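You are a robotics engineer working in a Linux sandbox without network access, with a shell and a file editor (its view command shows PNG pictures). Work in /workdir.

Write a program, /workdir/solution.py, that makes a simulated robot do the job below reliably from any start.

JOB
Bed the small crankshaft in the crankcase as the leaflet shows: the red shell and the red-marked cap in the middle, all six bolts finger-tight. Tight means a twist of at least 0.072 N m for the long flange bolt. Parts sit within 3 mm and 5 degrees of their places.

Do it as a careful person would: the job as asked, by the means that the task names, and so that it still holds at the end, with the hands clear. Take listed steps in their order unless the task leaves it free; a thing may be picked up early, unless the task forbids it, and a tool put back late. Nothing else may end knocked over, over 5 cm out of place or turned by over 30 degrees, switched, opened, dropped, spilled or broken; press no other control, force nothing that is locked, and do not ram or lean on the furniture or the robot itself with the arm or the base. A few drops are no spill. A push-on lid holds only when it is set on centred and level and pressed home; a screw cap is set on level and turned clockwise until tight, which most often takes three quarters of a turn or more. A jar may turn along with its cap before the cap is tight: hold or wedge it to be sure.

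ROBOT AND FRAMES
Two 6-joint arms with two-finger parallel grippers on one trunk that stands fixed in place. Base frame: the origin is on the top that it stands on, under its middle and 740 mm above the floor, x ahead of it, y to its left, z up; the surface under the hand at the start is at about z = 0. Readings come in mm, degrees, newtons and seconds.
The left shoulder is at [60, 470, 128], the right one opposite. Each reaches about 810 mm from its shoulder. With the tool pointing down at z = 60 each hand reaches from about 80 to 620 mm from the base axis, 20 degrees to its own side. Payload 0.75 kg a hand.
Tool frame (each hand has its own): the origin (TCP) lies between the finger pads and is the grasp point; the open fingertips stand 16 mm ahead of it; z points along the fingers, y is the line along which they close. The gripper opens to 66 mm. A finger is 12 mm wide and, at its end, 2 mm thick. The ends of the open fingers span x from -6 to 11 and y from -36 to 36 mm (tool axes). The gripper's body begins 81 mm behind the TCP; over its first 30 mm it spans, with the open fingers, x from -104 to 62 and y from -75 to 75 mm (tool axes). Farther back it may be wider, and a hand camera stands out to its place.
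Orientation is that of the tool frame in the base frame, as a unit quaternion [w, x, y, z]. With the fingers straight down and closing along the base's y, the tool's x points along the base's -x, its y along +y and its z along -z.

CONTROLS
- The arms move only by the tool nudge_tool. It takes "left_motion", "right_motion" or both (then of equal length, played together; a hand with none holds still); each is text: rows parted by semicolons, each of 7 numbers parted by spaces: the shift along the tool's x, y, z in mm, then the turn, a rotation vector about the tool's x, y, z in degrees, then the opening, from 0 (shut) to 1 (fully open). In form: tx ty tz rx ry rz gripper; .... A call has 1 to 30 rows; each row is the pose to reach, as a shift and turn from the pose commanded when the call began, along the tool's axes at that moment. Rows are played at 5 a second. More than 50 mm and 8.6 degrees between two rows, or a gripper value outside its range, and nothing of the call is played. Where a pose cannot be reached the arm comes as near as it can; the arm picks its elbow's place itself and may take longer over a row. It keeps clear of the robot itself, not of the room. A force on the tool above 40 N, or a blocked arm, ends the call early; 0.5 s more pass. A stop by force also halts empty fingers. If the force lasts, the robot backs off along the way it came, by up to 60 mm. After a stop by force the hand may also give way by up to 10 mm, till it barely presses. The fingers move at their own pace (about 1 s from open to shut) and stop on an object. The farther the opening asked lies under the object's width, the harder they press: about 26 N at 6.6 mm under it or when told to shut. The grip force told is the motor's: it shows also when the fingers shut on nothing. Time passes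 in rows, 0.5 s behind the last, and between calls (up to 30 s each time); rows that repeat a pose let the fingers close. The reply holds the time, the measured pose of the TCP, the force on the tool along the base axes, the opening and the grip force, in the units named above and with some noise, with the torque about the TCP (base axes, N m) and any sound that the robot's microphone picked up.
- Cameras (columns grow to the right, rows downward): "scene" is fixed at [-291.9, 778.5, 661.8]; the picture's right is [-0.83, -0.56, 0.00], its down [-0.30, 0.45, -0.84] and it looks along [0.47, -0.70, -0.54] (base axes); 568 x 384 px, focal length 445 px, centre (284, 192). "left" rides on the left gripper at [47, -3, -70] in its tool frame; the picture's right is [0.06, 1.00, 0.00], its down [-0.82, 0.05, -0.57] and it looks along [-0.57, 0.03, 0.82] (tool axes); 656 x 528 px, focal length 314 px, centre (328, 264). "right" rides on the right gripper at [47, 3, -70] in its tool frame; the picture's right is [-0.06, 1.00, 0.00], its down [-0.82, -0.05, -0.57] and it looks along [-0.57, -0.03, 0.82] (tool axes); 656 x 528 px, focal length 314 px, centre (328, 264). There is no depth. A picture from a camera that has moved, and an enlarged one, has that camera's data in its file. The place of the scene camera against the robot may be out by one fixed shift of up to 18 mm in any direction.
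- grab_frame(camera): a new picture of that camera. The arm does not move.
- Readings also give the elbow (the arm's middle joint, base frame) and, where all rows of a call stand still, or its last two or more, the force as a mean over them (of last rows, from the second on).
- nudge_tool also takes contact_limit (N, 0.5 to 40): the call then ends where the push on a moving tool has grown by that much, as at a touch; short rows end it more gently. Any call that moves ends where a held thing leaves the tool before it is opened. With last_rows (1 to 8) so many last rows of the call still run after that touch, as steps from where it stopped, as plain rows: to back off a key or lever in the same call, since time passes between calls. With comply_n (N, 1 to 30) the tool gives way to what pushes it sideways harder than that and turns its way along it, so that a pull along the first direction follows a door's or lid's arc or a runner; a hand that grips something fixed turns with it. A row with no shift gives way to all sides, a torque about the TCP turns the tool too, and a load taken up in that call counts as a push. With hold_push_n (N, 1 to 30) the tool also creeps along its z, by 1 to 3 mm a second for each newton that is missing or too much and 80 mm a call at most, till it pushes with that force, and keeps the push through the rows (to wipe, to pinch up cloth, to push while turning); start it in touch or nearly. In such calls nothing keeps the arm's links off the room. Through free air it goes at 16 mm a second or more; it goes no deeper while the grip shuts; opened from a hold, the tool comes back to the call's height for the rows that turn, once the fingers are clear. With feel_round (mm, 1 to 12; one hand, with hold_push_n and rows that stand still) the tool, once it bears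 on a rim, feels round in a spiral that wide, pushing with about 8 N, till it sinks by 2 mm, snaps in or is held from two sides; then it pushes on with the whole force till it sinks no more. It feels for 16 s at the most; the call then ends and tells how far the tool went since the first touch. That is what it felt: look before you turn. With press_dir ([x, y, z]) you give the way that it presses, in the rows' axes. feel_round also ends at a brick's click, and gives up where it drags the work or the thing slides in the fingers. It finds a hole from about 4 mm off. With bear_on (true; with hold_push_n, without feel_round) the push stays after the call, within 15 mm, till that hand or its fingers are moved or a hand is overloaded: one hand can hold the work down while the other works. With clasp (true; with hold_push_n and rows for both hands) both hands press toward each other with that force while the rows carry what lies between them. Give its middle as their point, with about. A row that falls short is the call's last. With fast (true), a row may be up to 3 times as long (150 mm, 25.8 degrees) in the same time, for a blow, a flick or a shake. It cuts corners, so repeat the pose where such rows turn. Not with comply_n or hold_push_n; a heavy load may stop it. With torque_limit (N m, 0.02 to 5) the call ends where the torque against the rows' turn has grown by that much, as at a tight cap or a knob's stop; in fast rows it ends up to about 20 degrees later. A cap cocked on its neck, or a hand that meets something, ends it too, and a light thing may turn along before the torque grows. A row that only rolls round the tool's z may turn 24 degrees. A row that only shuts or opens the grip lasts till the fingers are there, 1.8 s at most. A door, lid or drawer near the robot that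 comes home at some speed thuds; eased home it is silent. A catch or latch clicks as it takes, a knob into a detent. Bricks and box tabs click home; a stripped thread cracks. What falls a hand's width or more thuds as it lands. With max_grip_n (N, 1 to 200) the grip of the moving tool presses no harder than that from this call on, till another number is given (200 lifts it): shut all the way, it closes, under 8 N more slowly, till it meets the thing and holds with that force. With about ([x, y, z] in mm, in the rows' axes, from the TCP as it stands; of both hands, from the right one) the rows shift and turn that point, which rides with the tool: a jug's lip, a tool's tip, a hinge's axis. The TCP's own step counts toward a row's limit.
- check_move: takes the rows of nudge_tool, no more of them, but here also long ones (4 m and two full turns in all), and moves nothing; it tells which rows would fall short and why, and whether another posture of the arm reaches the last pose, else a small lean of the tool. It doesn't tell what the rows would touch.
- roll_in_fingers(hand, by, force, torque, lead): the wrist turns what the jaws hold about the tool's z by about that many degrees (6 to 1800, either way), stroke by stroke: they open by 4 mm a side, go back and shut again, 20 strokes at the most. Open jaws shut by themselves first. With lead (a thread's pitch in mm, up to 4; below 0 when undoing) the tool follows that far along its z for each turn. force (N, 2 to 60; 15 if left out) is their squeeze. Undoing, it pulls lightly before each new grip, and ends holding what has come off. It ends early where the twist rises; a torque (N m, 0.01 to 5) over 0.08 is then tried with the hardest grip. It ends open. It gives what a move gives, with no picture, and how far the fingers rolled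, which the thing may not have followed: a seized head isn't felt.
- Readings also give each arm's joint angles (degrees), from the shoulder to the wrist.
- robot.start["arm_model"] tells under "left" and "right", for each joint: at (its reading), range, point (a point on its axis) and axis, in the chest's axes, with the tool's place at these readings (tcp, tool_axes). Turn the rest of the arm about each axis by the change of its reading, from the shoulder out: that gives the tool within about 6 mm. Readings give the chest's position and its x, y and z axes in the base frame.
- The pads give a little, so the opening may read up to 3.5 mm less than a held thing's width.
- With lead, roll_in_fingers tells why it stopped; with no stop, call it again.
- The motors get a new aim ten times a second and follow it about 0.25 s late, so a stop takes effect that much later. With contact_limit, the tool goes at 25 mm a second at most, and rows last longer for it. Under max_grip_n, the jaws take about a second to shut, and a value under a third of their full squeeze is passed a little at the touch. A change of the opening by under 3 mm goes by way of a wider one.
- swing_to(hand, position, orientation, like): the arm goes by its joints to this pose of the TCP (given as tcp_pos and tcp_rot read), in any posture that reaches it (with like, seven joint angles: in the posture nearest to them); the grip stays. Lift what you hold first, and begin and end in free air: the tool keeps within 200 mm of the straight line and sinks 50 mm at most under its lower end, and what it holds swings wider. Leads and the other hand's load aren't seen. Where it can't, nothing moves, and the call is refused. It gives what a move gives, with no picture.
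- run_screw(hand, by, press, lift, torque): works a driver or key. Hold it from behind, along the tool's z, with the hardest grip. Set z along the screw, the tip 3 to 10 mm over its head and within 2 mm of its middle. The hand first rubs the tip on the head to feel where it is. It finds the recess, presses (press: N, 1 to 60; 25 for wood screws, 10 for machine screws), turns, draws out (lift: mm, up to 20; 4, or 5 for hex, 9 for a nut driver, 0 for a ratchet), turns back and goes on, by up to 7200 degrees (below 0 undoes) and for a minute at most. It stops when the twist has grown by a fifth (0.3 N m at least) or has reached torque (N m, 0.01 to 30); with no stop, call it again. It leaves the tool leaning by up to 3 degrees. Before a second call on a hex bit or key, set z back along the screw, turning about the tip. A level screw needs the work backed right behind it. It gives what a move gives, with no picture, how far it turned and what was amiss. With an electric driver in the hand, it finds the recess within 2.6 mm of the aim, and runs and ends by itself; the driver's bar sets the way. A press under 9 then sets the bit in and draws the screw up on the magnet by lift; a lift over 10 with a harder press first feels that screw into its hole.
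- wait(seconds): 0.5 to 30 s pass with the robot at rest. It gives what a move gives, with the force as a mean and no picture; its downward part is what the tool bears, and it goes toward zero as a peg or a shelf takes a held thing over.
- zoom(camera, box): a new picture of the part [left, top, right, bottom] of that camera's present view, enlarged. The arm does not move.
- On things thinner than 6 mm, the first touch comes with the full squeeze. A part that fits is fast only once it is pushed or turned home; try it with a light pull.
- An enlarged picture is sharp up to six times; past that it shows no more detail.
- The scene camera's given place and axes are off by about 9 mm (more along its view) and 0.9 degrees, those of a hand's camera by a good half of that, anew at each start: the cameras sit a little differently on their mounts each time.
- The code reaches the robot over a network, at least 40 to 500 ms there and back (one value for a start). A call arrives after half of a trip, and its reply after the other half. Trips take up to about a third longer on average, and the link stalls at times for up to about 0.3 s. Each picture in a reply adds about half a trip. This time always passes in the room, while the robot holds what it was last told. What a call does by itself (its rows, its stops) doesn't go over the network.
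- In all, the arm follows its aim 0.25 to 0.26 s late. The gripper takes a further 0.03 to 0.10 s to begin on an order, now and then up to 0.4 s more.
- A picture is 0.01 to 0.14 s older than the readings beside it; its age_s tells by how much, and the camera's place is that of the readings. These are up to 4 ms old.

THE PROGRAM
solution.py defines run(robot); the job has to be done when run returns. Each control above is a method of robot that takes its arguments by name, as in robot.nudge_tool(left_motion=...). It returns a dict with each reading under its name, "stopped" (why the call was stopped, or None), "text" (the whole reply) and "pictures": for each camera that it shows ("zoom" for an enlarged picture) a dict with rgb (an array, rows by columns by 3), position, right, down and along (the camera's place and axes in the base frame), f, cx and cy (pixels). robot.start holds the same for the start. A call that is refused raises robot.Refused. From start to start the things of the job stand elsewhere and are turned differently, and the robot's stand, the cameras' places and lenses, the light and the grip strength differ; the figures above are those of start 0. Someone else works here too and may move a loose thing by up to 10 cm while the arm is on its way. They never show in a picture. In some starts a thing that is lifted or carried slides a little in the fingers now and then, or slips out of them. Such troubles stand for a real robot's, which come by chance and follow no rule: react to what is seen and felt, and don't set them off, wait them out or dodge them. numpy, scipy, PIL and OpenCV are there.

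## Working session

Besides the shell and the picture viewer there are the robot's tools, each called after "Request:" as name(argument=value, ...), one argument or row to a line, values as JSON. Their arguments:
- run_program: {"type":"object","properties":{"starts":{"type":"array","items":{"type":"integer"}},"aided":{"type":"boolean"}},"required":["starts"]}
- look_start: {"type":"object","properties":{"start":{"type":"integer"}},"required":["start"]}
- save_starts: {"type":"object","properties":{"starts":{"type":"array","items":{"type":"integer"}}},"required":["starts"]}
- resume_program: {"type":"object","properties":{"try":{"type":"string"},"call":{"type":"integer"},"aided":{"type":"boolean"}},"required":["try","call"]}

Start 0 reads:
t: 0.0
left_tcp_pos: [395.5, 469.9, 255.4]
left_tcp_rot: [-0.01, 0.003, 1.0, 0.001]
left_ft_force: [0.9, -0.4, 0.2]
left_wrist_torque: [0.0, 0.02, 0.01]
left_finger_gap: 65.8
left_grip_force: 0.1
left_joint angles: [0.1, -3.6, 0.0, 89.0, -0.1, 95.8, -0.3]
left_elbow: [99.6, 469.1, 430.9]
right_tcp_pos: [297.9, -408.7, 263.2]
right_tcp_rot: [-0.009, 0.0, 1.0, -0.003]
right_ft_force: [-0.3, -0.4, -0.8]
right_wrist_torque: [0.0, -0.01, 0.0]
right_finger_gap: 65.6
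right_grip_force: 0.1
right_joint angles: [14.5, -20.4, 0.0, 104.1, 0.0, 97.4, 14.4]
right_elbow: [12.2, -483.1, 430.5]
chest position: [-0.0, 0.1, 128.0]
chest axes: [[1.0, 0.0, 0.0], [0.0, 1.0, 0.0], [0.0, 0.0, 1.0]]
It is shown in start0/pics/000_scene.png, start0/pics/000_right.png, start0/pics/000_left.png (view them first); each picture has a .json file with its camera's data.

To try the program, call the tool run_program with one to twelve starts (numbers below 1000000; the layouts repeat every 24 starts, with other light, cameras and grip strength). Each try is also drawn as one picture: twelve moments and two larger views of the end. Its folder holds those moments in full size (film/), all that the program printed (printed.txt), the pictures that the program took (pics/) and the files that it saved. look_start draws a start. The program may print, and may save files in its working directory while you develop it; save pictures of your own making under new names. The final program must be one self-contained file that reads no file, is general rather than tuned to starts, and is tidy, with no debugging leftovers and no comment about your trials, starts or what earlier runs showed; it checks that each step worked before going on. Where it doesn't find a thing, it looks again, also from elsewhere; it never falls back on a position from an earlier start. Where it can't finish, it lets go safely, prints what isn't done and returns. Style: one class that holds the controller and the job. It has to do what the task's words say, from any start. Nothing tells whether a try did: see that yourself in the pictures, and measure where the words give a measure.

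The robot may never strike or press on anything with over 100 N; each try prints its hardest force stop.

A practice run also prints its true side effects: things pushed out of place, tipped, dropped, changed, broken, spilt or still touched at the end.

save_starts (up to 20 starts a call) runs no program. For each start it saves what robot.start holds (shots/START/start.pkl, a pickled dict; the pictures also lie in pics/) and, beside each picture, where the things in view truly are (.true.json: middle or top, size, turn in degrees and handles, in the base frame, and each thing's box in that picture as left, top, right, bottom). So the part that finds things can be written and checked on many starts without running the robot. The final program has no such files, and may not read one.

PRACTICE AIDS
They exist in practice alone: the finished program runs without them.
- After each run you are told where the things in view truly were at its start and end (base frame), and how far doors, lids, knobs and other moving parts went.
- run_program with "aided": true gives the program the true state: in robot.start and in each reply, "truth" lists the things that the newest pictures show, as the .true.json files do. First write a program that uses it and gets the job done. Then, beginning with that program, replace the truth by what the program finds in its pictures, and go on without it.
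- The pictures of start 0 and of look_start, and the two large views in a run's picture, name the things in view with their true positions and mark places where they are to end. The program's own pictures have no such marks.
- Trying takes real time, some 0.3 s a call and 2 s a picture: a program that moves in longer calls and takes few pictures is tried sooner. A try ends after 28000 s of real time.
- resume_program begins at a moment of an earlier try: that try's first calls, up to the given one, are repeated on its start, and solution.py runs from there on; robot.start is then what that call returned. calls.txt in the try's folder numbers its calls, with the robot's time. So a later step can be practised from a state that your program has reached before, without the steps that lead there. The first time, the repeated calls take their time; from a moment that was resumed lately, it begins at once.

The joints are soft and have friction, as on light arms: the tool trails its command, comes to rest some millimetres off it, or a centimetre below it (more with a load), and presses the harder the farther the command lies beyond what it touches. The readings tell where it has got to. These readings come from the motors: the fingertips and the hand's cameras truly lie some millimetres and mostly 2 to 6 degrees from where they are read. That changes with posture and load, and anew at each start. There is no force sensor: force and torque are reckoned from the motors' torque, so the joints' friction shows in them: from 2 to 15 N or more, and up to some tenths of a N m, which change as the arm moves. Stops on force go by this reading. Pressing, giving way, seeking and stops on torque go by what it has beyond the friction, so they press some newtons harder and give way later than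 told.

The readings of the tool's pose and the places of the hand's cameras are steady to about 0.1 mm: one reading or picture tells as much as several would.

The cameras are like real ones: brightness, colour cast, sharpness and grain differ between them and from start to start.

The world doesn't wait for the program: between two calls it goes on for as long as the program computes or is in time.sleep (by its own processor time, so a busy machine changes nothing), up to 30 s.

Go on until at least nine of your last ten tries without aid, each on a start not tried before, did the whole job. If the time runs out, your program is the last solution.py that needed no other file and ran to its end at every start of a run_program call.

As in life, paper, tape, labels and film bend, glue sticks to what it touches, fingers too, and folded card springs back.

```bash
cd /workdir; ls -laR . | head -50; cat start0/pics/*.json; nproc; free -g; python3 -c "import sys, cv2, numpy, scipy; print(sys.version, cv2.__version__, numpy.__version__, scipy.__version__)"
```

```text
.:
total 16
drwxr-xr-x  4 agent agent 4096 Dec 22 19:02 .
drwxr-xr-x 22 root  root  4096 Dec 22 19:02 ..
drwxr-xr-x  2 agent agent 4096 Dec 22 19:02 pics
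drwxr-xr-x  3 agent agent 4096 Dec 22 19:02 start0

./pics:
total 8
drwxr-xr-x 2 agent agent 4096 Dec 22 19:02 .
drwxr-xr-x 4 agent agent 4096 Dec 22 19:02 ..

./start0:
total 12
drwxr-xr-x 3 agent agent 4096 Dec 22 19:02 .
drwxr-xr-x 4 agent agent 4096 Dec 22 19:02 ..
drwxr-xr-x 2 agent agent 4096 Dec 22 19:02 pics

./start0/pics:
total 1076
drwxr-xr-x 2 agent agent   4096 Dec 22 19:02 .
drwxr-xr-x 3 agent agent   4096 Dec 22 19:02 ..
-rw-r--r-- 1 agent agent    195 Jan  1  1970 000_left.json
-rw-r--r-- 1 agent agent 356739 Jan  1  1970 000_left.png
-rw-r--r-- 1 agent agent    197 Jan  1  1970 000_right.json
-rw-r--r-- 1 agent agent 394123 Jan  1  1970 000_right.png
-rw-r--r-- 1 agent agent    197 Jan  1  1970 000_scene.json
-rw-r--r-- 1 agent agent 323273 Jan  1  1970 000_scene.png
{"position": [349.8, 466.8, 326.4], "right": [-0.0553, 0.9984, 0.0025], "down": [0.8276, 0.0445, 0.5595], "along": [0.5585, 0.0331, -0.8289], "f": 314.5, "cx": 328.0, "cy": 264.0, "age_s": 0.121}{"position": [251.1, -406.2, 335.4], "right": [0.0576, 0.9983, -0.0071], "down": [0.8266, -0.0437, 0.561], "along": [0.5598, -0.0382, -0.8277], "f": 314.5, "cx": 328.0, "cy": 264.0, "age_s": 0.112}{"position": [-291.9, 778.5, 661.8], "right": [-0.8289, -0.5594, 0.0], "down": [-0.3008, 0.4457, -0.8431], "along": [0.4717, -0.6988, -0.5377], "f": 445.4, "cx": 284.0, "cy": 192.0, "age_s": 0.113}2
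               total        used        free      shared  buff/cache   available
Mem:               3           0           3           0           0           3
Swap:              0           0           0
3.13.15 (main, Aug  5 2026, 12:25:43) [GCC 15.3.0] 4.12.0 2.3.5 1.16.1
```

View /workdir/start0/pics/000_scene.png

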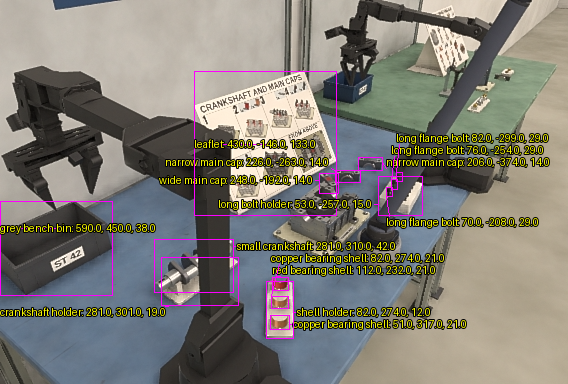

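View /workdir/start0/pics/000_right.png

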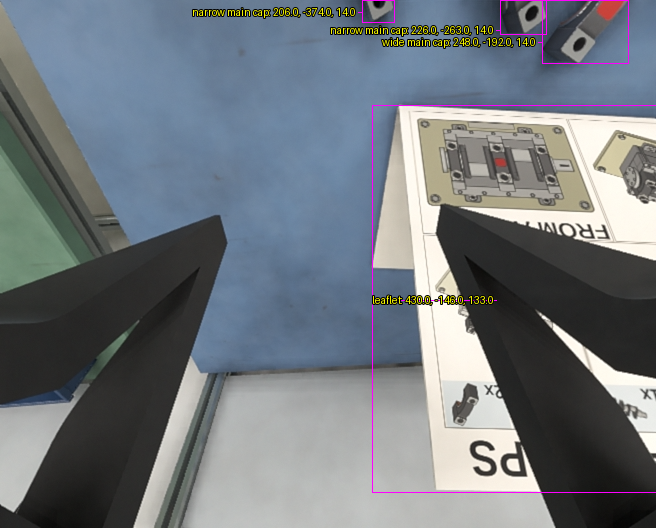

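View /workdir/start0/pics/000_left.png

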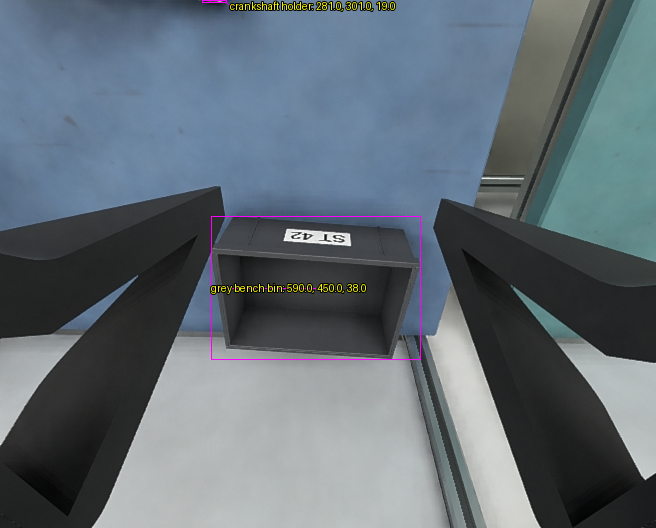

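Request:
save_starts(
  starts=[0,1,2,3,4,5,6,7,8,9,10,11,12,13,14,15,16,17,18,19],
)

```text
shots/0: start.pkl, pics/000_scene.true.json, pics/000_right.true.json, pics/000_left.true.json
shots/1: start.pkl, pics/000_scene.true.json, pics/000_right.true.json, pics/000_left.true.json
shots/2: start.pkl, pics/000_scene.true.json, pics/000_right.true.json, pics/000_left.true.json
shots/3: start.pkl, pics/000_scene.true.json, pics/000_right.true.json, pics/000_left.true.json
shots/4: start.pkl, pics/000_scene.true.json, pics/000_right.true.json, pics/000_left.true.json
shots/5: start.pkl, pics/000_scene.true.json, pics/000_right.true.json, pics/000_left.true.json
shots/6: start.pkl, pics/000_scene.true.json, pics/000_right.true.json, pics/000_left.true.json
shots/7: start.pkl, pics/000_scene.true.json, pics/000_right.true.json, pics/000_left.true.json
shots/8: start.pkl, pics/000_scene.true.json, pics/000_right.true.json, pics/000_left.true.json
shots/9: start.pkl, pics/000_scene.true.json, pics/000_right.true.json, pics/000_left.true.json
shots/10: start.pkl, pics/000_scene.true.json, pics/000_right.true.json, pics/000_left.true.json
shots/11: start.pkl, pics/000_scene.true.json, pics/000_right.true.json, pics/000_left.true.json
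shots/12: start.pkl, pics/000_scene.true.json, pics/000_right.true.json, pics/000_left.true.json
shots/13: start.pkl, pics/000_scene.true.json, pics/000_right.true.json, pics/000_left.true.json
shots/14: start.pkl, pics/000_scene.true.json, pics/000_right.true.json, pics/000_left.true.json
shots/15: start.pkl, pics/000_scene.true.json, pics/000_right.true.json, pics/000_left.true.json
shots/16: start.pkl, pics/000_scene.true.json, pics/000_right.true.json, pics/000_left.true.json
shots/17: start.pkl, pics/000_scene.true.json, pics/000_right.true.json, pics/000_left.true.json
shots/18: start.pkl, pics/000_scene.true.json, pics/000_right.true.json, pics/000_left.true.json
shots/19: start.pkl, pics/000_scene.true.json, pics/000_right.true.json, pics/000_left.true.json
```

Request:
look_start(
  start=1,
)

```text
t: 0.0
left_tcp_pos: [300.2, 469.6, 323.7]
left_tcp_rot: [-0.009, -0.001, 1.0, 0.001]
left_ft_force: [-1.0, -0.1, -0.1]
left_wrist_torque: [0.03, -0.01, 0.02]
left_finger_gap: 66.0
left_grip_force: 0.1
left_joint angles: [0.2, -19.1, 0.0, 91.1, -0.1, 109.0, 0.2]
left_elbow: [18.4, 468.0, 430.1]
right_tcp_pos: [303.5, -343.9, 340.9]
right_tcp_rot: [-0.007, 0.0, 1.0, -0.003]
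right_ft_force: [0.2, 0.7, -0.5]
right_wrist_torque: [0.02, -0.02, -0.02]
right_finger_gap: 66.3
right_grip_force: 0.0
right_joint angles: [27.3, -11.9, 0.0, 81.1, 0.1, 111.7, 27.3]
right_elbow: [54.6, -472.5, 436.1]
chest position: [-0.1, -0.2, 127.9]
chest axes: [[1.0, 0.0004, 0.0], [-0.0004, 1.0, 0.0], [0.0, 0.0, 1.0]]
pictures: runs/002_start1/pics/000_scene.png, runs/002_start1/pics/000_right.png, runs/002_start1/pics/000_left.png
```

```bash
cd /workdir; cat shots/0/pics/000_scene.true.json; echo; python3 -c "
import pickle
d=pickle.load(open('shots/0/start.pkl','rb'))
for k,v in d.items():
    if k=='pictures':
        for c,p in v.items(): print(c,{a:(b if a!='rgb' else b.shape) for a,b in p.items()})
    else: print(k,repr(v))
"
```

```text
{"time_s": 0.0, "things": [{"name": "small crankshaft", "centre": [281.0, 310.0, 42.0], "size": [189.0, 62.0, 53.0], "yaw": -94.0, "tilt": 0, "foot_top_z": [16.0, 68.0], "box": [154, 239, 233, 292]}, {"name": "copper bearing shell", "centre": [51.0, 317.0, 21.0], "size": [18.0, 34.0, 17.0], "yaw": -54.0, "tilt": 0, "foot_top_z": [13.0, 30.0], "box": [270, 315, 289, 329]}, {"name": "narrow main cap", "centre": [226.0, -263.0, 14.0], "size": [17.0, 72.0, 28.0], "yaw": -58.0, "tilt": 0, "foot_top_z": [0.0, 29.0], "box": [335, 170, 360, 182]}, {"name": "red bearing shell", "centre": [112.0, 232.0, 21.0], "size": [22.0, 34.0, 17.0], "yaw": -54.0, "tilt": 0, "foot_top_z": [13.0, 30.0], "box": [272, 277, 288, 290]}, {"name": "wide main cap", "centre": [248.0, -192.0, 14.0], "size": [21.0, 72.0, 28.0], "yaw": -120.0, "tilt": 0, "foot_top_z": [0.0, 29.0], "box": [319, 173, 338, 193]}, {"name": "copper bearing shell", "centre": [82.0, 274.0, 21.0], "size": [18.0, 34.0, 17.0], "yaw": -54.0, "tilt": 0, "foot_top_z": [13.0, 30.0], "box":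 [271, 296, 288, 308]}, {"name": "narrow main cap", "centre": [206.0, -374.0, 14.0], "size": [17.0, 72.0, 28.0], "yaw": -69.0, "tilt": 0, "foot_top_z": [0.0, 29.0], "box": [358, 157, 382, 170]}, {"name": "long flange bolt", "centre": [70.0, -208.0, 29.0], "size": [17.0, 17.0, 50.0], "yaw": -83.0, "tilt": 0, "foot_top_z": [4.0, 55.0], "box": [386, 187, 392, 196]}, {"name": "long flange bolt", "centre": [76.0, -254.0, 29.0], "size": [17.0, 17.0, 50.0], "yaw": -83.0, "tilt": 0, "foot_top_z": [4.0, 55.0], "box": [391, 179, 397, 189]}, {"name": "long flange bolt", "centre": [82.0, -299.0, 29.0], "size": [17.0, 17.0, 50.0], "yaw": -83.0, "tilt": 0, "foot_top_z": [4.0, 55.0], "box": [396, 172, 402, 181]}, {"name": "grey bench bin", "centre": [590.0, 450.0, 38.0], "size": [200.0, 140.0, 75.0], "yaw": -94.0, "tilt": 0, "foot_top_z": [0.0, 75.0], "box": [0, 201, 112, 295]}, {"name": "crankshaft holder", "centre": [281.0, 301.0, 19.0], "size": [170.0, 72.0, 37.0], "yaw": -94.0, "tilt": 0, "foot_top_z": [0.0, 37.0], "box": [161, 257, 238, 305]}, {"name": "leaflet", "centre": [430.0, -146.0, 133.0], "size": [420.0, 193.0, 265.0], "yaw": -98.0, "tilt": 0, "foot_top_z": [0.0, 265.0], "box": [194, 71, 336, 215]}, {"name": "long bolt holder", "centre": [53.0, -257.0, 15.0], "size": [132.0, 84.0, 30.0], "yaw": -83.0, "tilt": 0, "foot_top_z": [0.0, 30.0], "box": [378, 176, 422, 215]}, {"name": "shell holder", "centre": [82.0, 274.0, 12.0], "size": [144.0, 52.0, 24.0], "yaw": -54.0, "tilt": 0, "foot_top_z": [0.0, 24.0], "box": [266, 281, 293, 338]}]}
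stopped None
text 't: 0.0\nleft_tcp_pos: [395.5, 469.9, 255.4]\nleft_tcp_rot: [-0.01, 0.003, 1.0, 0.001]\nleft_ft_force: [0.9, -0.4, 0.2]\nleft_wrist_torque: [0.0, 0.02, 0.01]\nleft_finger_gap: 65.8\nleft_grip_force: 0.1\nleft_joint angles: [0.1, -3.6, 0.0, 89.0, -0.1, 95.8, -0.3]\nleft_elbow: [99.6, 469.1, 430.9]\nright_tcp_pos: [297.9, -408.7, 263.2]\nright_tcp_rot: [-0.009, 0.0, 1.0, -0.003]\nright_ft_force: [-0.3, -0.4, -0.8]\nright_wrist_torque: [0.0, -0.01, 0.0]\nright_finger_gap: 65.6\nright_grip_force: 0.1\nright_joint angles: [14.5, -20.4, 0.0, 104.1, 0.0, 97.4, 14.4]\nright_elbow: [12.2, -483.1, 430.5]\nchest position: [-0.0, 0.1, 128.0]\nchest axes: [[1.0, 0.0, 0.0], [0.0, 1.0, 0.0], [0.0, 0.0, 1.0]]'
t 0.0
left_tcp_pos [395.5, 469.9, 255.4]
left_tcp_rot [-0.01, 0.003, 1.0, 0.001]
left_ft_force [0.9, -0.4, 0.2]
left_wrist_torque [0.0, 0.02, 0.01]
left_finger_gap 65.8
left_grip_force 0.1
left_joint angles [0.1, -3.6, 0.0, 89.0, -0.1, 95.8, -0.3]
left_elbow [99.6, 469.1, 430.9]
right_tcp_pos [297.9, -408.7, 263.2]
right_tcp_rot [-0.009, 0.0, 1.0, -0.003]
right_ft_force [-0.3, -0.4, -0.8]
right_wrist_torque [0.0, -0.01, 0.0]
right_finger_gap 65.6
right_grip_force 0.1
right_joint angles [14.5, -20.4, 0.0, 104.1, 0.0, 97.4, 14.4]
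right_elbow [12.2, -483.1, 430.5]
chest position [-0.0, 0.1, 128.0]
chest axes [[1.0, 0.0, 0.0], [0.0, 1.0, 0.0], [0.0, 0.0, 1.0]]
scene {'position': array([-291.9,  778.5,  661.8]), 'right': array([-0.8289, -0.5594,  0.    ]), 'down': array([-0.3008,  0.4457, -0.8431]), 'along': array([ 0.4717, -0.6988, -0.5377]), 'f': 445.4, 'cx': 284.0, 'cy': 192.0, 'age_s': 0.113, 'rgb': (384, 568, 3)}
right {'position': array([ 251.1, -406.2,  335.4]), 'right': array([ 0.0576,  0.9983, -0.0071]), 'down': array([ 0.8266, -0.0437,  0.561 ]), 'along': array([ 0.5598, -0.0382, -0.8277]), 'f': 314.5, 'cx': 328.0, 'cy': 264.0, 'age_s': 0.112, 'rgb': (528, 656, 3)}
left {'position': array([349.8, 466.8, 326.4]), 'right': array([-0.0553,  0.9984,  0.0025]), 'down': array([0.8276, 0.0445, 0.5595]), 'along': array([ 0.5585,  0.0331, -0.8289]), 'f': 314.5, 'cx': 328.0, 'cy': 264.0, 'age_s': 0.121, 'rgb': (528, 656, 3)}
arm_model {'left': {'at': [0.1, -3.61, 0.0, 89.0, -0.1, 95.77, -0.28], 'range': [[-175.0, 175.0], [-104.0, 70.0], [0.0, 0.0], [2.0, 178.0], [-175.0, 175.0], [-105.0, 126.0], [-175.0, 175.0]], 'point': [[60.0, 470.0, -48.0], [60.0, 470.0, 0.0], [60.0, 470.0, 0.0], [100.5, 469.9, 303.2], [299.9, 469.6, 319.3], [399.5, 469.4, 327.3], [397.4, 469.6, 222.6]], 'axis': [[0.0, 0.0, -1.0], [0.0017, 1.0, 0.0], [0.0, 0.0, 0.0], [0.0017, 1.0, 0.0], [-0.9968, 0.0017, -0.0804], [0.0015, 1.0, 0.0018], [0.0202, -0.0018, 0.9998]], 'slides': [False, False, False, False, False, False, False], 'tcp': [395.6, 469.8, 127.6], 'tool_axes': [[-0.9998, 0.0055, 0.0194], [0.0056, 1.0, 0.0017], [-0.0194, 0.0018, -0.9998]]}, 'right': {'at': [14.46, -20.41, 0.0, 104.11, -0.05, 97.4, 14.38], 'range': [[-175.0, 175.0], [-104.0, 70.0], [0.0, 0.0], [2.0, 178.0], [-175.0, 175.0], [-105.0, 126.0], [-175.0, 175.0]],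 'point': [[60.0, -470.0, -48.0], [60.0, -470.0, 0.0], [60.0, -470.0, 0.0], [12.7, -482.2, 302.0], [205.2, -432.6, 323.9], [301.5, -407.7, 334.9], [299.6, -408.3, 230.2]], 'axis': [[0.0, 0.0, 1.0], [-0.2497, 0.9683, 0.0], [0.0, 0.0, 0.0], [-0.2497, 0.9683, 0.0], [0.9625, 0.2482, 0.1097], [-0.2496, 0.9684, -0.0008], [-0.0183, -0.0056, -0.9998]], 'slides': [False, False, False, False, False, False, False], 'tcp': [297.9, -408.8, 135.2], 'tool_axes': [[-0.9998, -0.0004, 0.0175], [-0.0005, 1.0, -0.0056], [-0.0175, -0.0056, -0.9998]]}}
```

View /workdir/runs/002_start1/pics/000_scene.png

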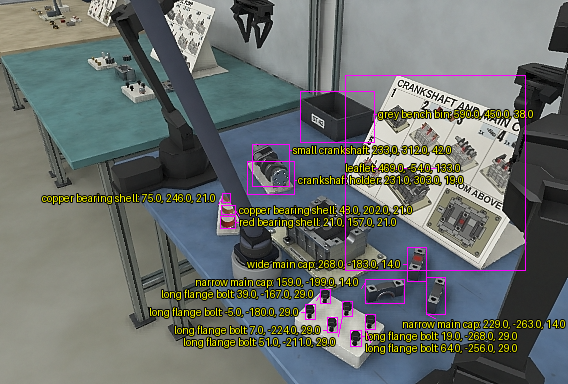

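```bash
cd /workdir; mkdir -p tools view; cat > tools/mont.py <<'E'
import sys,cv2,numpy as np
def mont(files,out,cols=3,scale=1.0):
    ims=[cv2.imread(f) if isinstance(f,str) else f for f in files]
    ims=[cv2.resize(i,None,fx=scale,fy=scale,interpolation=cv2.INTER_AREA if scale<1 else cv2.INTER_CUBIC) for i in ims]
    h=max(i.shape[0] for i in ims); w=max(i.shape[1] for i in ims)
    rows=(len(ims)+cols-1)//cols
    M=np.zeros((rows*h,cols*w,3),np.uint8)
    for k,i in enumerate(ims):
        M[k//cols*h:k//cols*h+i.shape[0],k%cols*w:k%cols*w+i.shape[1]]=i
    cv2.imwrite(out,M)
if __name__=='__main__':
    mont(sys.argv[4:],sys.argv[1],int(sys.argv[2]),float(sys.argv[3]))
E
ls shots/0/pics; python3 tools/mont.py view/m1.png 3 1 $(for i in 0 1 2 3 4 5 6 7 8; do echo shots/$i/pics/000_scene.png; done)
python3 - <<'E'
import json,glob,pickle
for s in range(20):
    T={}
    seen=set()
    for c in ['scene','left','right']:
        for t in json.load(open(f'shots/{s}/pics/000_{c}.true.json'))['things']:
            k=(t['name'],tuple(t['centre']))
            if k in seen: continue
            seen.add(k); T.setdefault(t['name'],[]).append(t)
    d=pickle.load(open(f'shots/{s}/start.pkl','rb'))
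    print(s,'cam',d['pictures']['scene']['position'],d['pictures']['scene']['f'],d['pictures']['left']['f'],d['pictures']['left']['rgb'].shape)
    print('   ',' | '.join(n.split()[0][:4]+n.split()[-1][:4]+':'+','.join('(%d %d %d)'%(t['centre'][0],t['centre'][1],t['yaw']) for t in T[n]) for n in sorted(T) if 'flange' not in n and 'copper' not in n))
E
```

```text
000_left.json
000_left.png
000_left.true.json
000_right.json
000_right.png
000_right.true.json
000_scene.json
000_scene.png
000_scene.true.json
0 cam [-291.9  778.5  661.8] 445.4 314.5 (528, 656, 3)
    cranhold:(281 301 -94) | greybin:(590 450 -94) | leafleaf:(430 -146 -98) | longhold:(53 -257 -83) | narrcap:(226 -263 -58),(206 -374 -69) | redshel:(112 232 -54) | shelhold:(82 274 -54) | smalcran:(281 310 -94) | widecap:(248 -192 -120)
1 cam [-355.2 -611.7  653.2] 469.0 314.5 (528, 656, 3)
    cranhold:(231 303 -103) | greybin:(590 450 -94) | leafleaf:(469 -54 -91) | narrcap:(159 -199 -110),(229 -263 -63) | redshel:(21 157 -121) | smalcran:(233 312 -103) | widecap:(268 -183 -59)
2 cam [-857.6  842.8 1377.7] 527.5 314.5 (528, 656, 3)
    cranhold:(233 260 -117) | greybin:(590 450 -94) | leafleaf:(398 -81 -82) | longhold:(52 -265 -76) | narrcap:(167 -288 -65),(255 -372 -51) | redshel:(30 118 -119) | smalcran:(237 268 -117) | widecap:(200 -190 -75)
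3 cam [ 70.6 618.4 923.1] 357.3 314.5 (528, 656, 3)
    cranhold:(235 406 -65) | leafleaf:(460 7 -103) | longhold:(48 -190 -102) | narrcap:(207 -182 -77),(202 -272 -62) | redshel:(29 155 -95) | shelhold:(34 206 -95) | smalcran:(231 415 -65) | widecap:(257 -88 -109)
4 cam [-326.4  677.6 1241.2] 525.0 314.5 (528, 656, 3)
    cranhold:(208 246 -103) | greybin:(590 450 -94) | leafleaf:(450 -66 -105) | longhold:(95 -293 -65) | narrcap:(226 -237 -83),(278 -371 -115) | redshel:(9 220 -120) | smalcran:(210 255 -103) | widecap:(228 -172 -68)
5 cam [-408.6 -377.   890.8] 441.1 314.5 (528, 656, 3)
    cranhold:(277 227 -88) | greybin:(590 450 -94) | leafleaf:(463 -107 -91) | narrcap:(294 -289 -81),(250 -364 -79) | redshel:(32 146 -84) | smalcran:(277 236 -88) | widecap:(298 -160 -68)
6 cam [-197.7 -418.4  917.5] 318.1 314.5 (528, 656, 3)
    cranhold:(197 275 -78) | greybin:(590 450 -94) | leafleaf:(477 -72 -76) | longhold:(41 -254 -111) | narrcap:(184 -198 -62),(204 -271 -110) | redshel:(70 153 -61) | smalcran:(195 285 -78) | widecap:(272 -191 -93)
7 cam [-362.2 -525.6  768.8] 503.7 314.5 (528, 656, 3)
    cranhold:(230 341 -65) | leafleaf:(446 65 -94) | longhold:(21 -245 -105) | narrcap:(155 -191 -63),(332 -232 -66) | redshel:(33 209 -83) | smalcran:(226 350 -65) | widecap:(242 -173 -128)
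8 cam [-336.5 -459.7  715.5] 448.6 314.5 (528, 656, 3)
    cranhold:(231 381 -124) | leafleaf:(475 191 -84) | longhold:(27 -175 -90) | narrcap:(132 -108 -110),(209 -237 -127) | redshel:(59 243 -54) | smalcran:(237 389 -124) | widecap:(249 -111 -69)
9 cam [-333.5 -381.2  935.8] 527.5 314.5 (528, 656, 3)
    cranhold:(248 307 -115) | leafleaf:(403 -57 -89) | narrcap:(246 -292 -76),(315 -352 -116) | redshel:(121 231 -92) | shelhold:(123 283 -92) | smalcran:(252 315 -115) | widecap:(201 -168 -88)
10 cam [-461.7  542.3  619.7] 483.1 314.5 (528, 656, 3)
    cranhold:(228 314 -104) | leafleaf:(455 44 -76) | longhold:(89 -224 -114) | narrcap:(212 -136 -62),(268 -252 -78) | redshel:(26 228 -70) | smalcran:(230 323 -104) | widecap:(134 -64 -91)
11 cam [1074.  -963.4 1214.5] 527.5 314.5 (528, 656, 3)
    cranhold:(48 -240 83) | longhold:(318 197 89) | narrcap:(37 295 100),(209 245 54) | redshel:(226 -167 110) | shelhold:(244 -216 110) | smalcran:(47 -249 83) | widecap:(65 211 92)
12 cam [-686.5  589.9 1110. ] 527.5 314.5 (528, 656, 3)
    cranhold:(185 322 -87) | greybin:(590 450 -94) | leafleaf:(444 -44 -73) | narrcap:(134 -175 -80),(141 -292 -79) | redshel:(21 192 -59) | smalcran:(185 332 -87) | widecap:(239 -195 -91)
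13 cam [-288.8 -525.3  669.3] 458.4 314.5 (528, 656, 3)
    cranhold:(237 382 -117) | leafleaf:(464 -31 -92) | longhold:(90 -136 -92) | narrcap:(305 -130 -49),(131 -247 -74) | redshel:(-1 178 -99) | smalcran:(241 391 -117) | widecap:(187 -70 -86)
14 cam [-329.8 -644.5  826.7] 469.8 314.5 (528, 656, 3)
    cranhold:(200 286 -91) | greybin:(590 500 -94) | leafleaf:(417 -90 -88) | narrcap:(94 -141 -97),(170 -290 -85) | shelhold:(88 309 -119) | smalcran:(200 296 -91) | widecap:(218 -178 -98)
15 cam [-1049.9   915.9  1138.7] 527.5 314.5 (528, 656, 3)
    cranhold:(220 264 -65) | greybin:(590 450 -94) | longhold:(118 -243 -91) | narrcap:(217 -284 -111),(308 -323 -114) | redshel:(-4 128 -88) | smalcran:(216 273 -65) | widecap:(249 -213 -60)
16 cam [  917.2 -1609.6  1464.3] 527.5 314.5 (528, 656, 3)
    cranhold:(58 -237 100) | longhold:(294 199 57) | narrcap:(-26 273 68),(166 270 82) | redshel:(222 -197 59) | shelhold:(195 -242 59) | smalcran:(60 -247 100) | widecap:(80 193 104)
17 cam [-15.4 605.8 963.4] 494.1 314.5 (528, 656, 3)
    cranhold:(212 207 -127) | greybin:(590 450 -94) | narrcap:(303 -302 -84),(201 -228 -68) | redshel:(26 153 -104) | smalcran:(218 215 -127) | widecap:(289 -188 -129)
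18 cam [-785.4 -763.9  837.6] 527.5 314.5 (528, 656, 3)
    cranhold:(199 317 -105) | greybin:(590 450 -94) | leafleaf:(405 85 -99) | narrcap:(322 -266 -119),(115 -356 -97) | redshel:(3 161 -84) | smalcran:(201 326 -105) | widecap:(181 -228 -107)
19 cam [-125.3 -346.6  906.6] 344.0 314.5 (528, 656, 3)
    cranhold:(254 407 -96) | leafleaf:(463 -11 -94) | longhold:(95 -151 -124) | narrcap:(260 -197 -86),(116 -286 -107) | redshel:(88 253 -106) | smalcran:(255 417 -96) | widecap:(277 -57 -62)
```

View /workdir/view/m1.png

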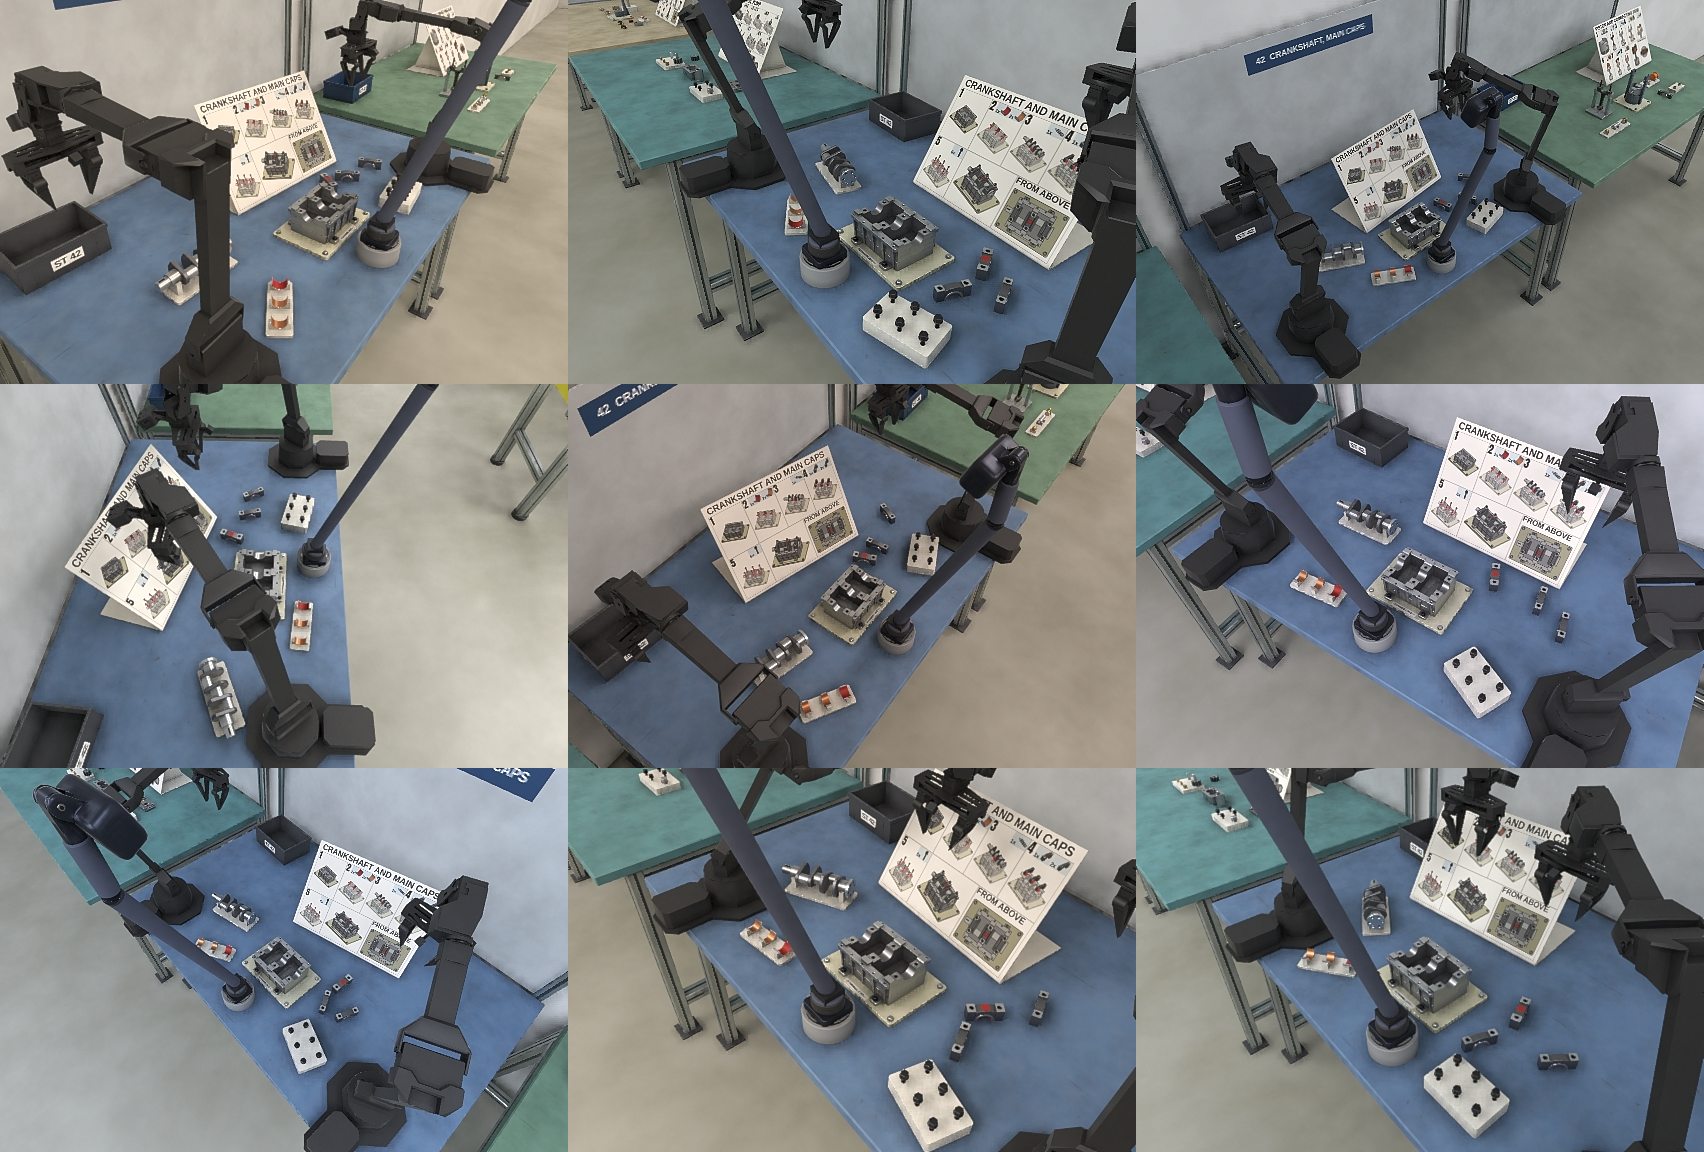

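```bash
cd /workdir; python3 tools/mont.py view/m1.png 3 1 $(for i in 9 10 11 13 15 16 17 18 19; do echo shots/$i/pics/000_scene.png; done)
```

```text
(no output)
```

View /workdir/view/m1.png

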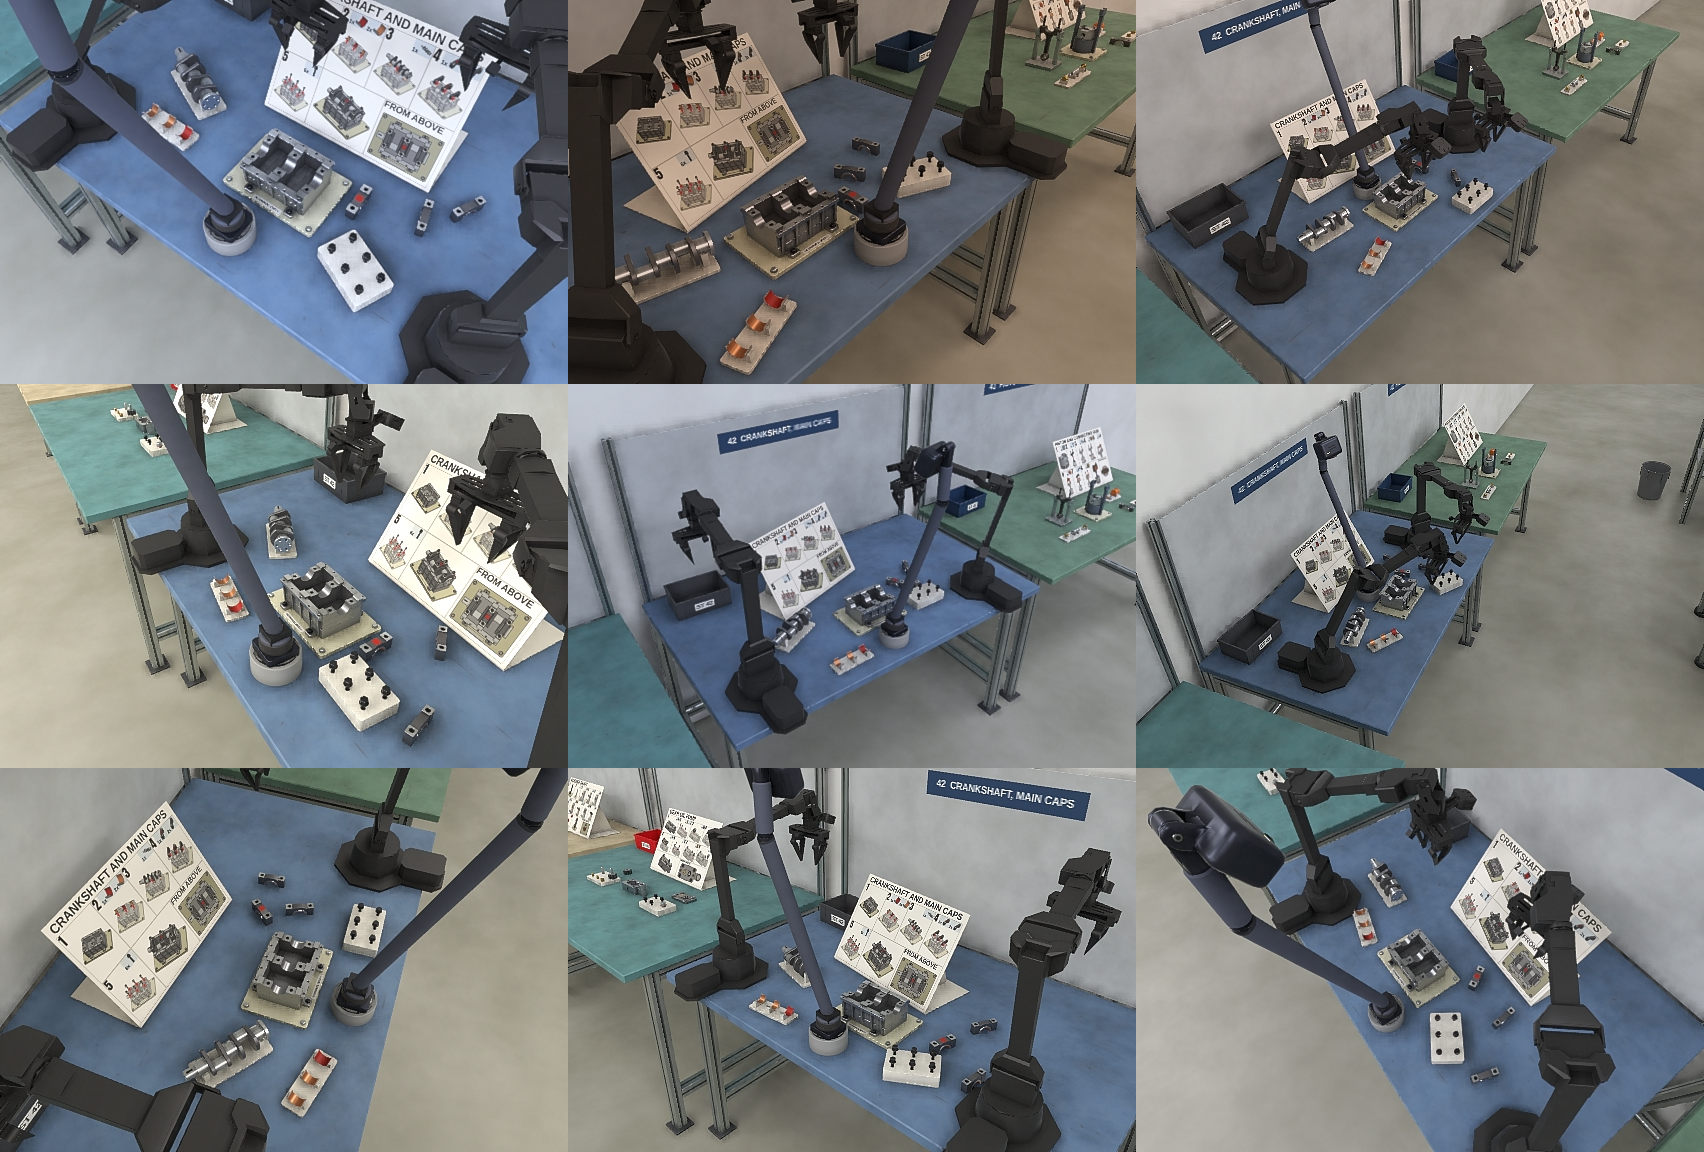

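Request:
save_starts(
  starts=[20,21,22,23],
)

```text
shots/20: start.pkl, pics/000_scene.true.json, pics/000_right.true.json, pics/000_left.true.json
shots/21: start.pkl, pics/000_scene.true.json, pics/000_right.true.json, pics/000_left.true.json
shots/22: start.pkl, pics/000_scene.true.json, pics/000_right.true.json, pics/000_left.true.json
shots/23: start.pkl, pics/000_scene.true.json, pics/000_right.true.json, pics/000_left.true.json
```

```bash
cd /workdir; python3 - <<'E'
import json,glob,pickle
for s in range(20,24):
    T={}
    seen=set()
    for c in ['scene','left','right']:
        for t in json.load(open(f'shots/{s}/pics/000_{c}.true.json'))['things']:
            k=(t['name'],tuple(t['centre']))
            if k in seen: continue
            seen.add(k); T.setdefault(t['name'],[]).append(t)
    d=pickle.load(open(f'shots/{s}/start.pkl','rb'))
    print(s,'cam',d['pictures']['scene']['position'],d['pictures']['scene']['f'],d['pictures']['left']['f'],d['pictures']['left']['rgb'].shape)
    print('   ',' | '.join(n.split()[0][:4]+n.split()[-1][:4]+':'+','.join('(%d %d %d)'%(t['centre'][0],t['centre'][1],t['yaw']) for t in T[n]) for n in sorted(T) if 'flange' not in n and 'copper' not in n))
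names=set()
for f in glob.glob('shots/*/pics/*.true.json'):
    for t in json.load(open(f))['things']: names.add((t['name'],tuple(t['size']),tuple(t['foot_top_z']),tuple(k for k in t)))
for n in sorted(names): print(n[:3])
for s in range(24):
    d=pickle.load(open(f'shots/{s}/start.pkl','rb'))
    print(s,d['left_tcp_pos'],d['right_tcp_pos'],d['arm_model']['left']['point'][0],d['arm_model']['right']['point'][0],d['chest position'])
E
cat > solution.py <<'E'
import time, numpy as np
def run(robot):
    print([k for k in dir(robot) if not k.startswith('_')])
    print(robot.start.get('truth'))
    t=time.time()
    r=robot.zoom(camera='scene',box=[410,25,530,105]); print(r['text'],r['pictures'].keys(), {k:v for k,v in r['pictures']['zoom'].items() if k!='rgb'}, r['pictures']['zoom']['rgb'].shape,time.time()-t)
    r=robot.zoom(camera='scene',box=[280,20,540,200]); print(r['text'],r['pictures'].keys())
    r=robot.zoom(camera='scene',box=[225,105,375,215]); print(r['text'],r['pictures'].keys())
    t=time.time()
    r=robot.nudge_tool(left_motion='0 0 -10 0 0 0 1'); print(r['text'],r['pictures'].keys(),time.time()-t)
    r=robot.check_move(left_motion='0 0 -10 0 0 0 1; 0 -900 0 0 0 0 1'); print(r)
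E
```

```text
20 cam [-280.5  690.1 1273.1] 527.5 314.5 (528, 656, 3)
    cranhold:(177 301 -92) | greybin:(590 500 -94) | leafleaf:(385 105 -96) | narrcap:(191 -144 -105),(219 -258 -98) | redshel:(31 118 -75) | smalcran:(177 311 -92) | widecap:(289 -170 -125)
21 cam [-943.  1072.3 1077.6] 527.5 314.5 (528, 656, 3)
    cranhold:(200 268 -106) | greybin:(590 450 -94) | leafleaf:(422 -83 -75) | longhold:(72 -226 -107) | narrcap:(210 -279 -64),(201 -391 -102) | redshel:(1 181 -93) | smalcran:(202 277 -106) | widecap:(204 -184 -104)
22 cam [-477.8 -210.1  698.8] 499.1 314.5 (528, 656, 3)
    cranhold:(263 358 -99) | leafleaf:(489 5 -106) | longhold:(103 -123 -113) | narrcap:(220 -179 -118),(112 -256 -89) | redshel:(16 180 -109) | smalcran:(264 368 -99) | widecap:(232 -111 -71)
23 cam [-219.7  492.2  981.3] 420.7 314.5 (528, 656, 3)
    greybin:(590 450 -94) | leafleaf:(416 111 -92) | longhold:(74 -249 -127) | narrcap:(219 -284 -91),(231 -348 -126) | redshel:(50 225 -91) | smalcran:(184 233 -97) | widecap:(254 -194 -98)
('copper bearing shell', (18.0, 34.0, 17.0), (13.0, 30.0))
('copper bearing shell', (18.0, 34.0, 17.0), (13.0, 30.0))
('crankshaft holder', (170.0, 72.0, 37.0), (0.0, 37.0))
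('crankshaft holder', (170.0, 72.0, 37.0), (0.0, 37.0))
('grey bench bin', (200.0, 140.0, 75.0), (0.0, 75.0))
('grey bench bin', (200.0, 140.0, 75.0), (0.0, 75.0))
('leaflet', (420.0, 193.0, 265.0), (0.0, 265.0))
('leaflet', (420.0, 193.0, 265.0), (0.0, 265.0))
('long bolt holder', (132.0, 84.0, 30.0), (0.0, 30.0))
('long bolt holder', (132.0, 84.0, 30.0), (0.0, 30.0))
('long flange bolt', (17.0, 17.0, 50.0), (4.0, 55.0))
('long flange bolt', (17.0, 17.0, 50.0), (4.0, 55.0))
('narrow main cap', (17.0, 72.0, 28.0), (0.0, 29.0))
('narrow main cap', (17.0, 72.0, 28.0), (0.0, 29.0))
('red bearing shell', (22.0, 34.0, 17.0), (13.0, 30.0))
('red bearing shell', (22.0, 34.0, 17.0), (13.0, 30.0))
('shell holder', (144.0, 52.0, 24.0), (0.0, 24.0))
('shell holder', (144.0, 52.0, 24.0), (0.0, 24.0))
('small crankshaft', (189.0, 62.0, 53.0), (16.0, 68.0))
('small crankshaft', (189.0, 62.0, 53.0), (16.0, 68.0))
('wide main cap', (21.0, 72.0, 28.0), (0.0, 29.0))
('wide main cap', (21.0, 72.0, 28.0), (0.0, 29.0))
0 [395.5, 469.9, 255.4] [297.9, -408.7, 263.2] [60.0, 470.0, -48.0] [60.0, -470.0, -48.0] [-0.0, 0.1, 128.0]
1 [300.2, 469.6, 323.7] [303.5, -343.9, 340.9] [60.0, 470.0, -48.0] [60.0, -470.0, -48.0] [-0.1, -0.2, 127.9]
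2 [299.8, 469.4, 324.0] [280.7, -310.5, 339.4] [60.0, 470.0, -48.0] [60.0, -470.0, -48.0] [-0.2, -0.0, 128.0]
3 [330.2, 124.8, 240.4] [322.3, -144.4, 277.2] [60.0, 470.0, -48.0] [60.0, -470.0, -48.0] [0.0, 0.1, 127.9]
4 [299.6, 470.0, 310.8] [333.1, -413.9, 316.5] [60.0, 470.0, -48.0] [60.0, -470.0, -48.0] [-0.0, 0.1, 128.0]
5 [300.0, 469.6, 324.0] [280.4, -311.6, 336.5] [60.0, 470.0, -48.0] [60.0, -470.0, -48.0] [0.1, 0.1, 127.9]
6 [300.0, 469.9, 320.7] [307.0, -328.5, 324.7] [60.0, 470.0, -48.0] [60.0, -470.0, -48.0] [-0.2, -0.1, 128.0]
7 [343.3, 81.7, 240.1] [368.0, -331.1, 241.8] [60.0, 470.0, -48.0] [60.0, -470.0, -48.0] [0.0, 0.2, 127.8]
8 [323.0, 145.4, 279.8] [336.7, -103.1, 240.3] [60.0, 470.0, -48.0] [60.0, -470.0, -48.0] [0.0, -0.1, 127.9]
9 [286.1, 34.1, 239.7] [350.5, -290.2, 282.5] [60.0, 470.0, -48.0] [60.0, -470.0, -48.0] [0.0, 0.2, 127.9]
10 [339.5, 99.2, 267.5] [350.2, -227.2, 241.2] [60.0, 470.0, -48.0] [60.0, -470.0, -48.0] [0.1, -0.1, 128.0]
11 [352.1, 225.5, 241.5] [281.6, -56.8, 261.1] [60.0, 470.0, -48.0] [60.0, -470.0, -48.0] [0.0, 0.2, 128.1]
12 [395.0, 468.9, 202.4] [394.7, -469.4, 202.3] [60.0, 470.0, -48.0] [60.0, -470.0, -48.0] [0.1, -0.1, 127.8]
13 [300.7, 187.2, 241.0] [326.8, -130.7, 240.3] [60.0, 470.0, -48.0] [60.0, -470.0, -48.0] [-0.0, 0.1, 128.1]
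14 [394.6, 468.1, 202.4] [394.5, -468.6, 202.0] [60.0, 470.0, -48.0] [60.0, -470.0, -48.0] [-0.1, 0.0, 128.0]
15 [396.2, 469.7, 303.1] [294.4, -298.3, 310.5] [60.0, 470.0, -48.0] [60.0, -470.0, -48.0] [-0.1, -0.1, 128.1]
16 [338.4, 245.0, 241.8] [345.4, -64.9, 239.8] [60.0, 470.0, -48.0] [60.0, -470.0, -48.0] [-0.0, -0.0, 128.1]
17 [395.2, 470.2, 236.3] [372.7, -413.7, 242.9] [60.0, 470.0, -48.0] [60.0, -470.0, -48.0] [0.1, -0.1, 127.9]
18 [396.3, 469.3, 297.7] [368.5, -429.7, 304.1] [60.0, 470.0, -48.0] [60.0, -470.0, -48.0] [-0.1, -0.1, 127.9]
19 [286.4, 208.6, 308.3] [331.1, -120.8, 240.6] [60.0, 470.0, -48.0] [60.0, -470.0, -48.0] [-0.0, -0.0, 127.8]
20 [395.7, 471.2, 281.7] [367.2, -397.8, 289.3] [60.0, 470.0, -48.0] [60.0, -470.0, -48.0] [-0.1, -0.2, 128.1]
21 [299.9, 469.1, 323.8] [260.0, -389.8, 345.8] [60.0, 470.0, -48.0] [60.0, -470.0, -48.0] [-0.0, 0.0, 128.3]
22 [302.5, 184.3, 288.4] [336.3, -104.4, 240.3] [60.0, 470.0, -48.0] [60.0, -470.0, -48.0] [0.0, 0.1, 128.0]
23 [396.3, 471.7, 276.8] [297.7, -439.0, 283.8] [60.0, 470.0, -48.0] [60.0, -470.0, -48.0] [0.1, -0.1, 128.0]
```

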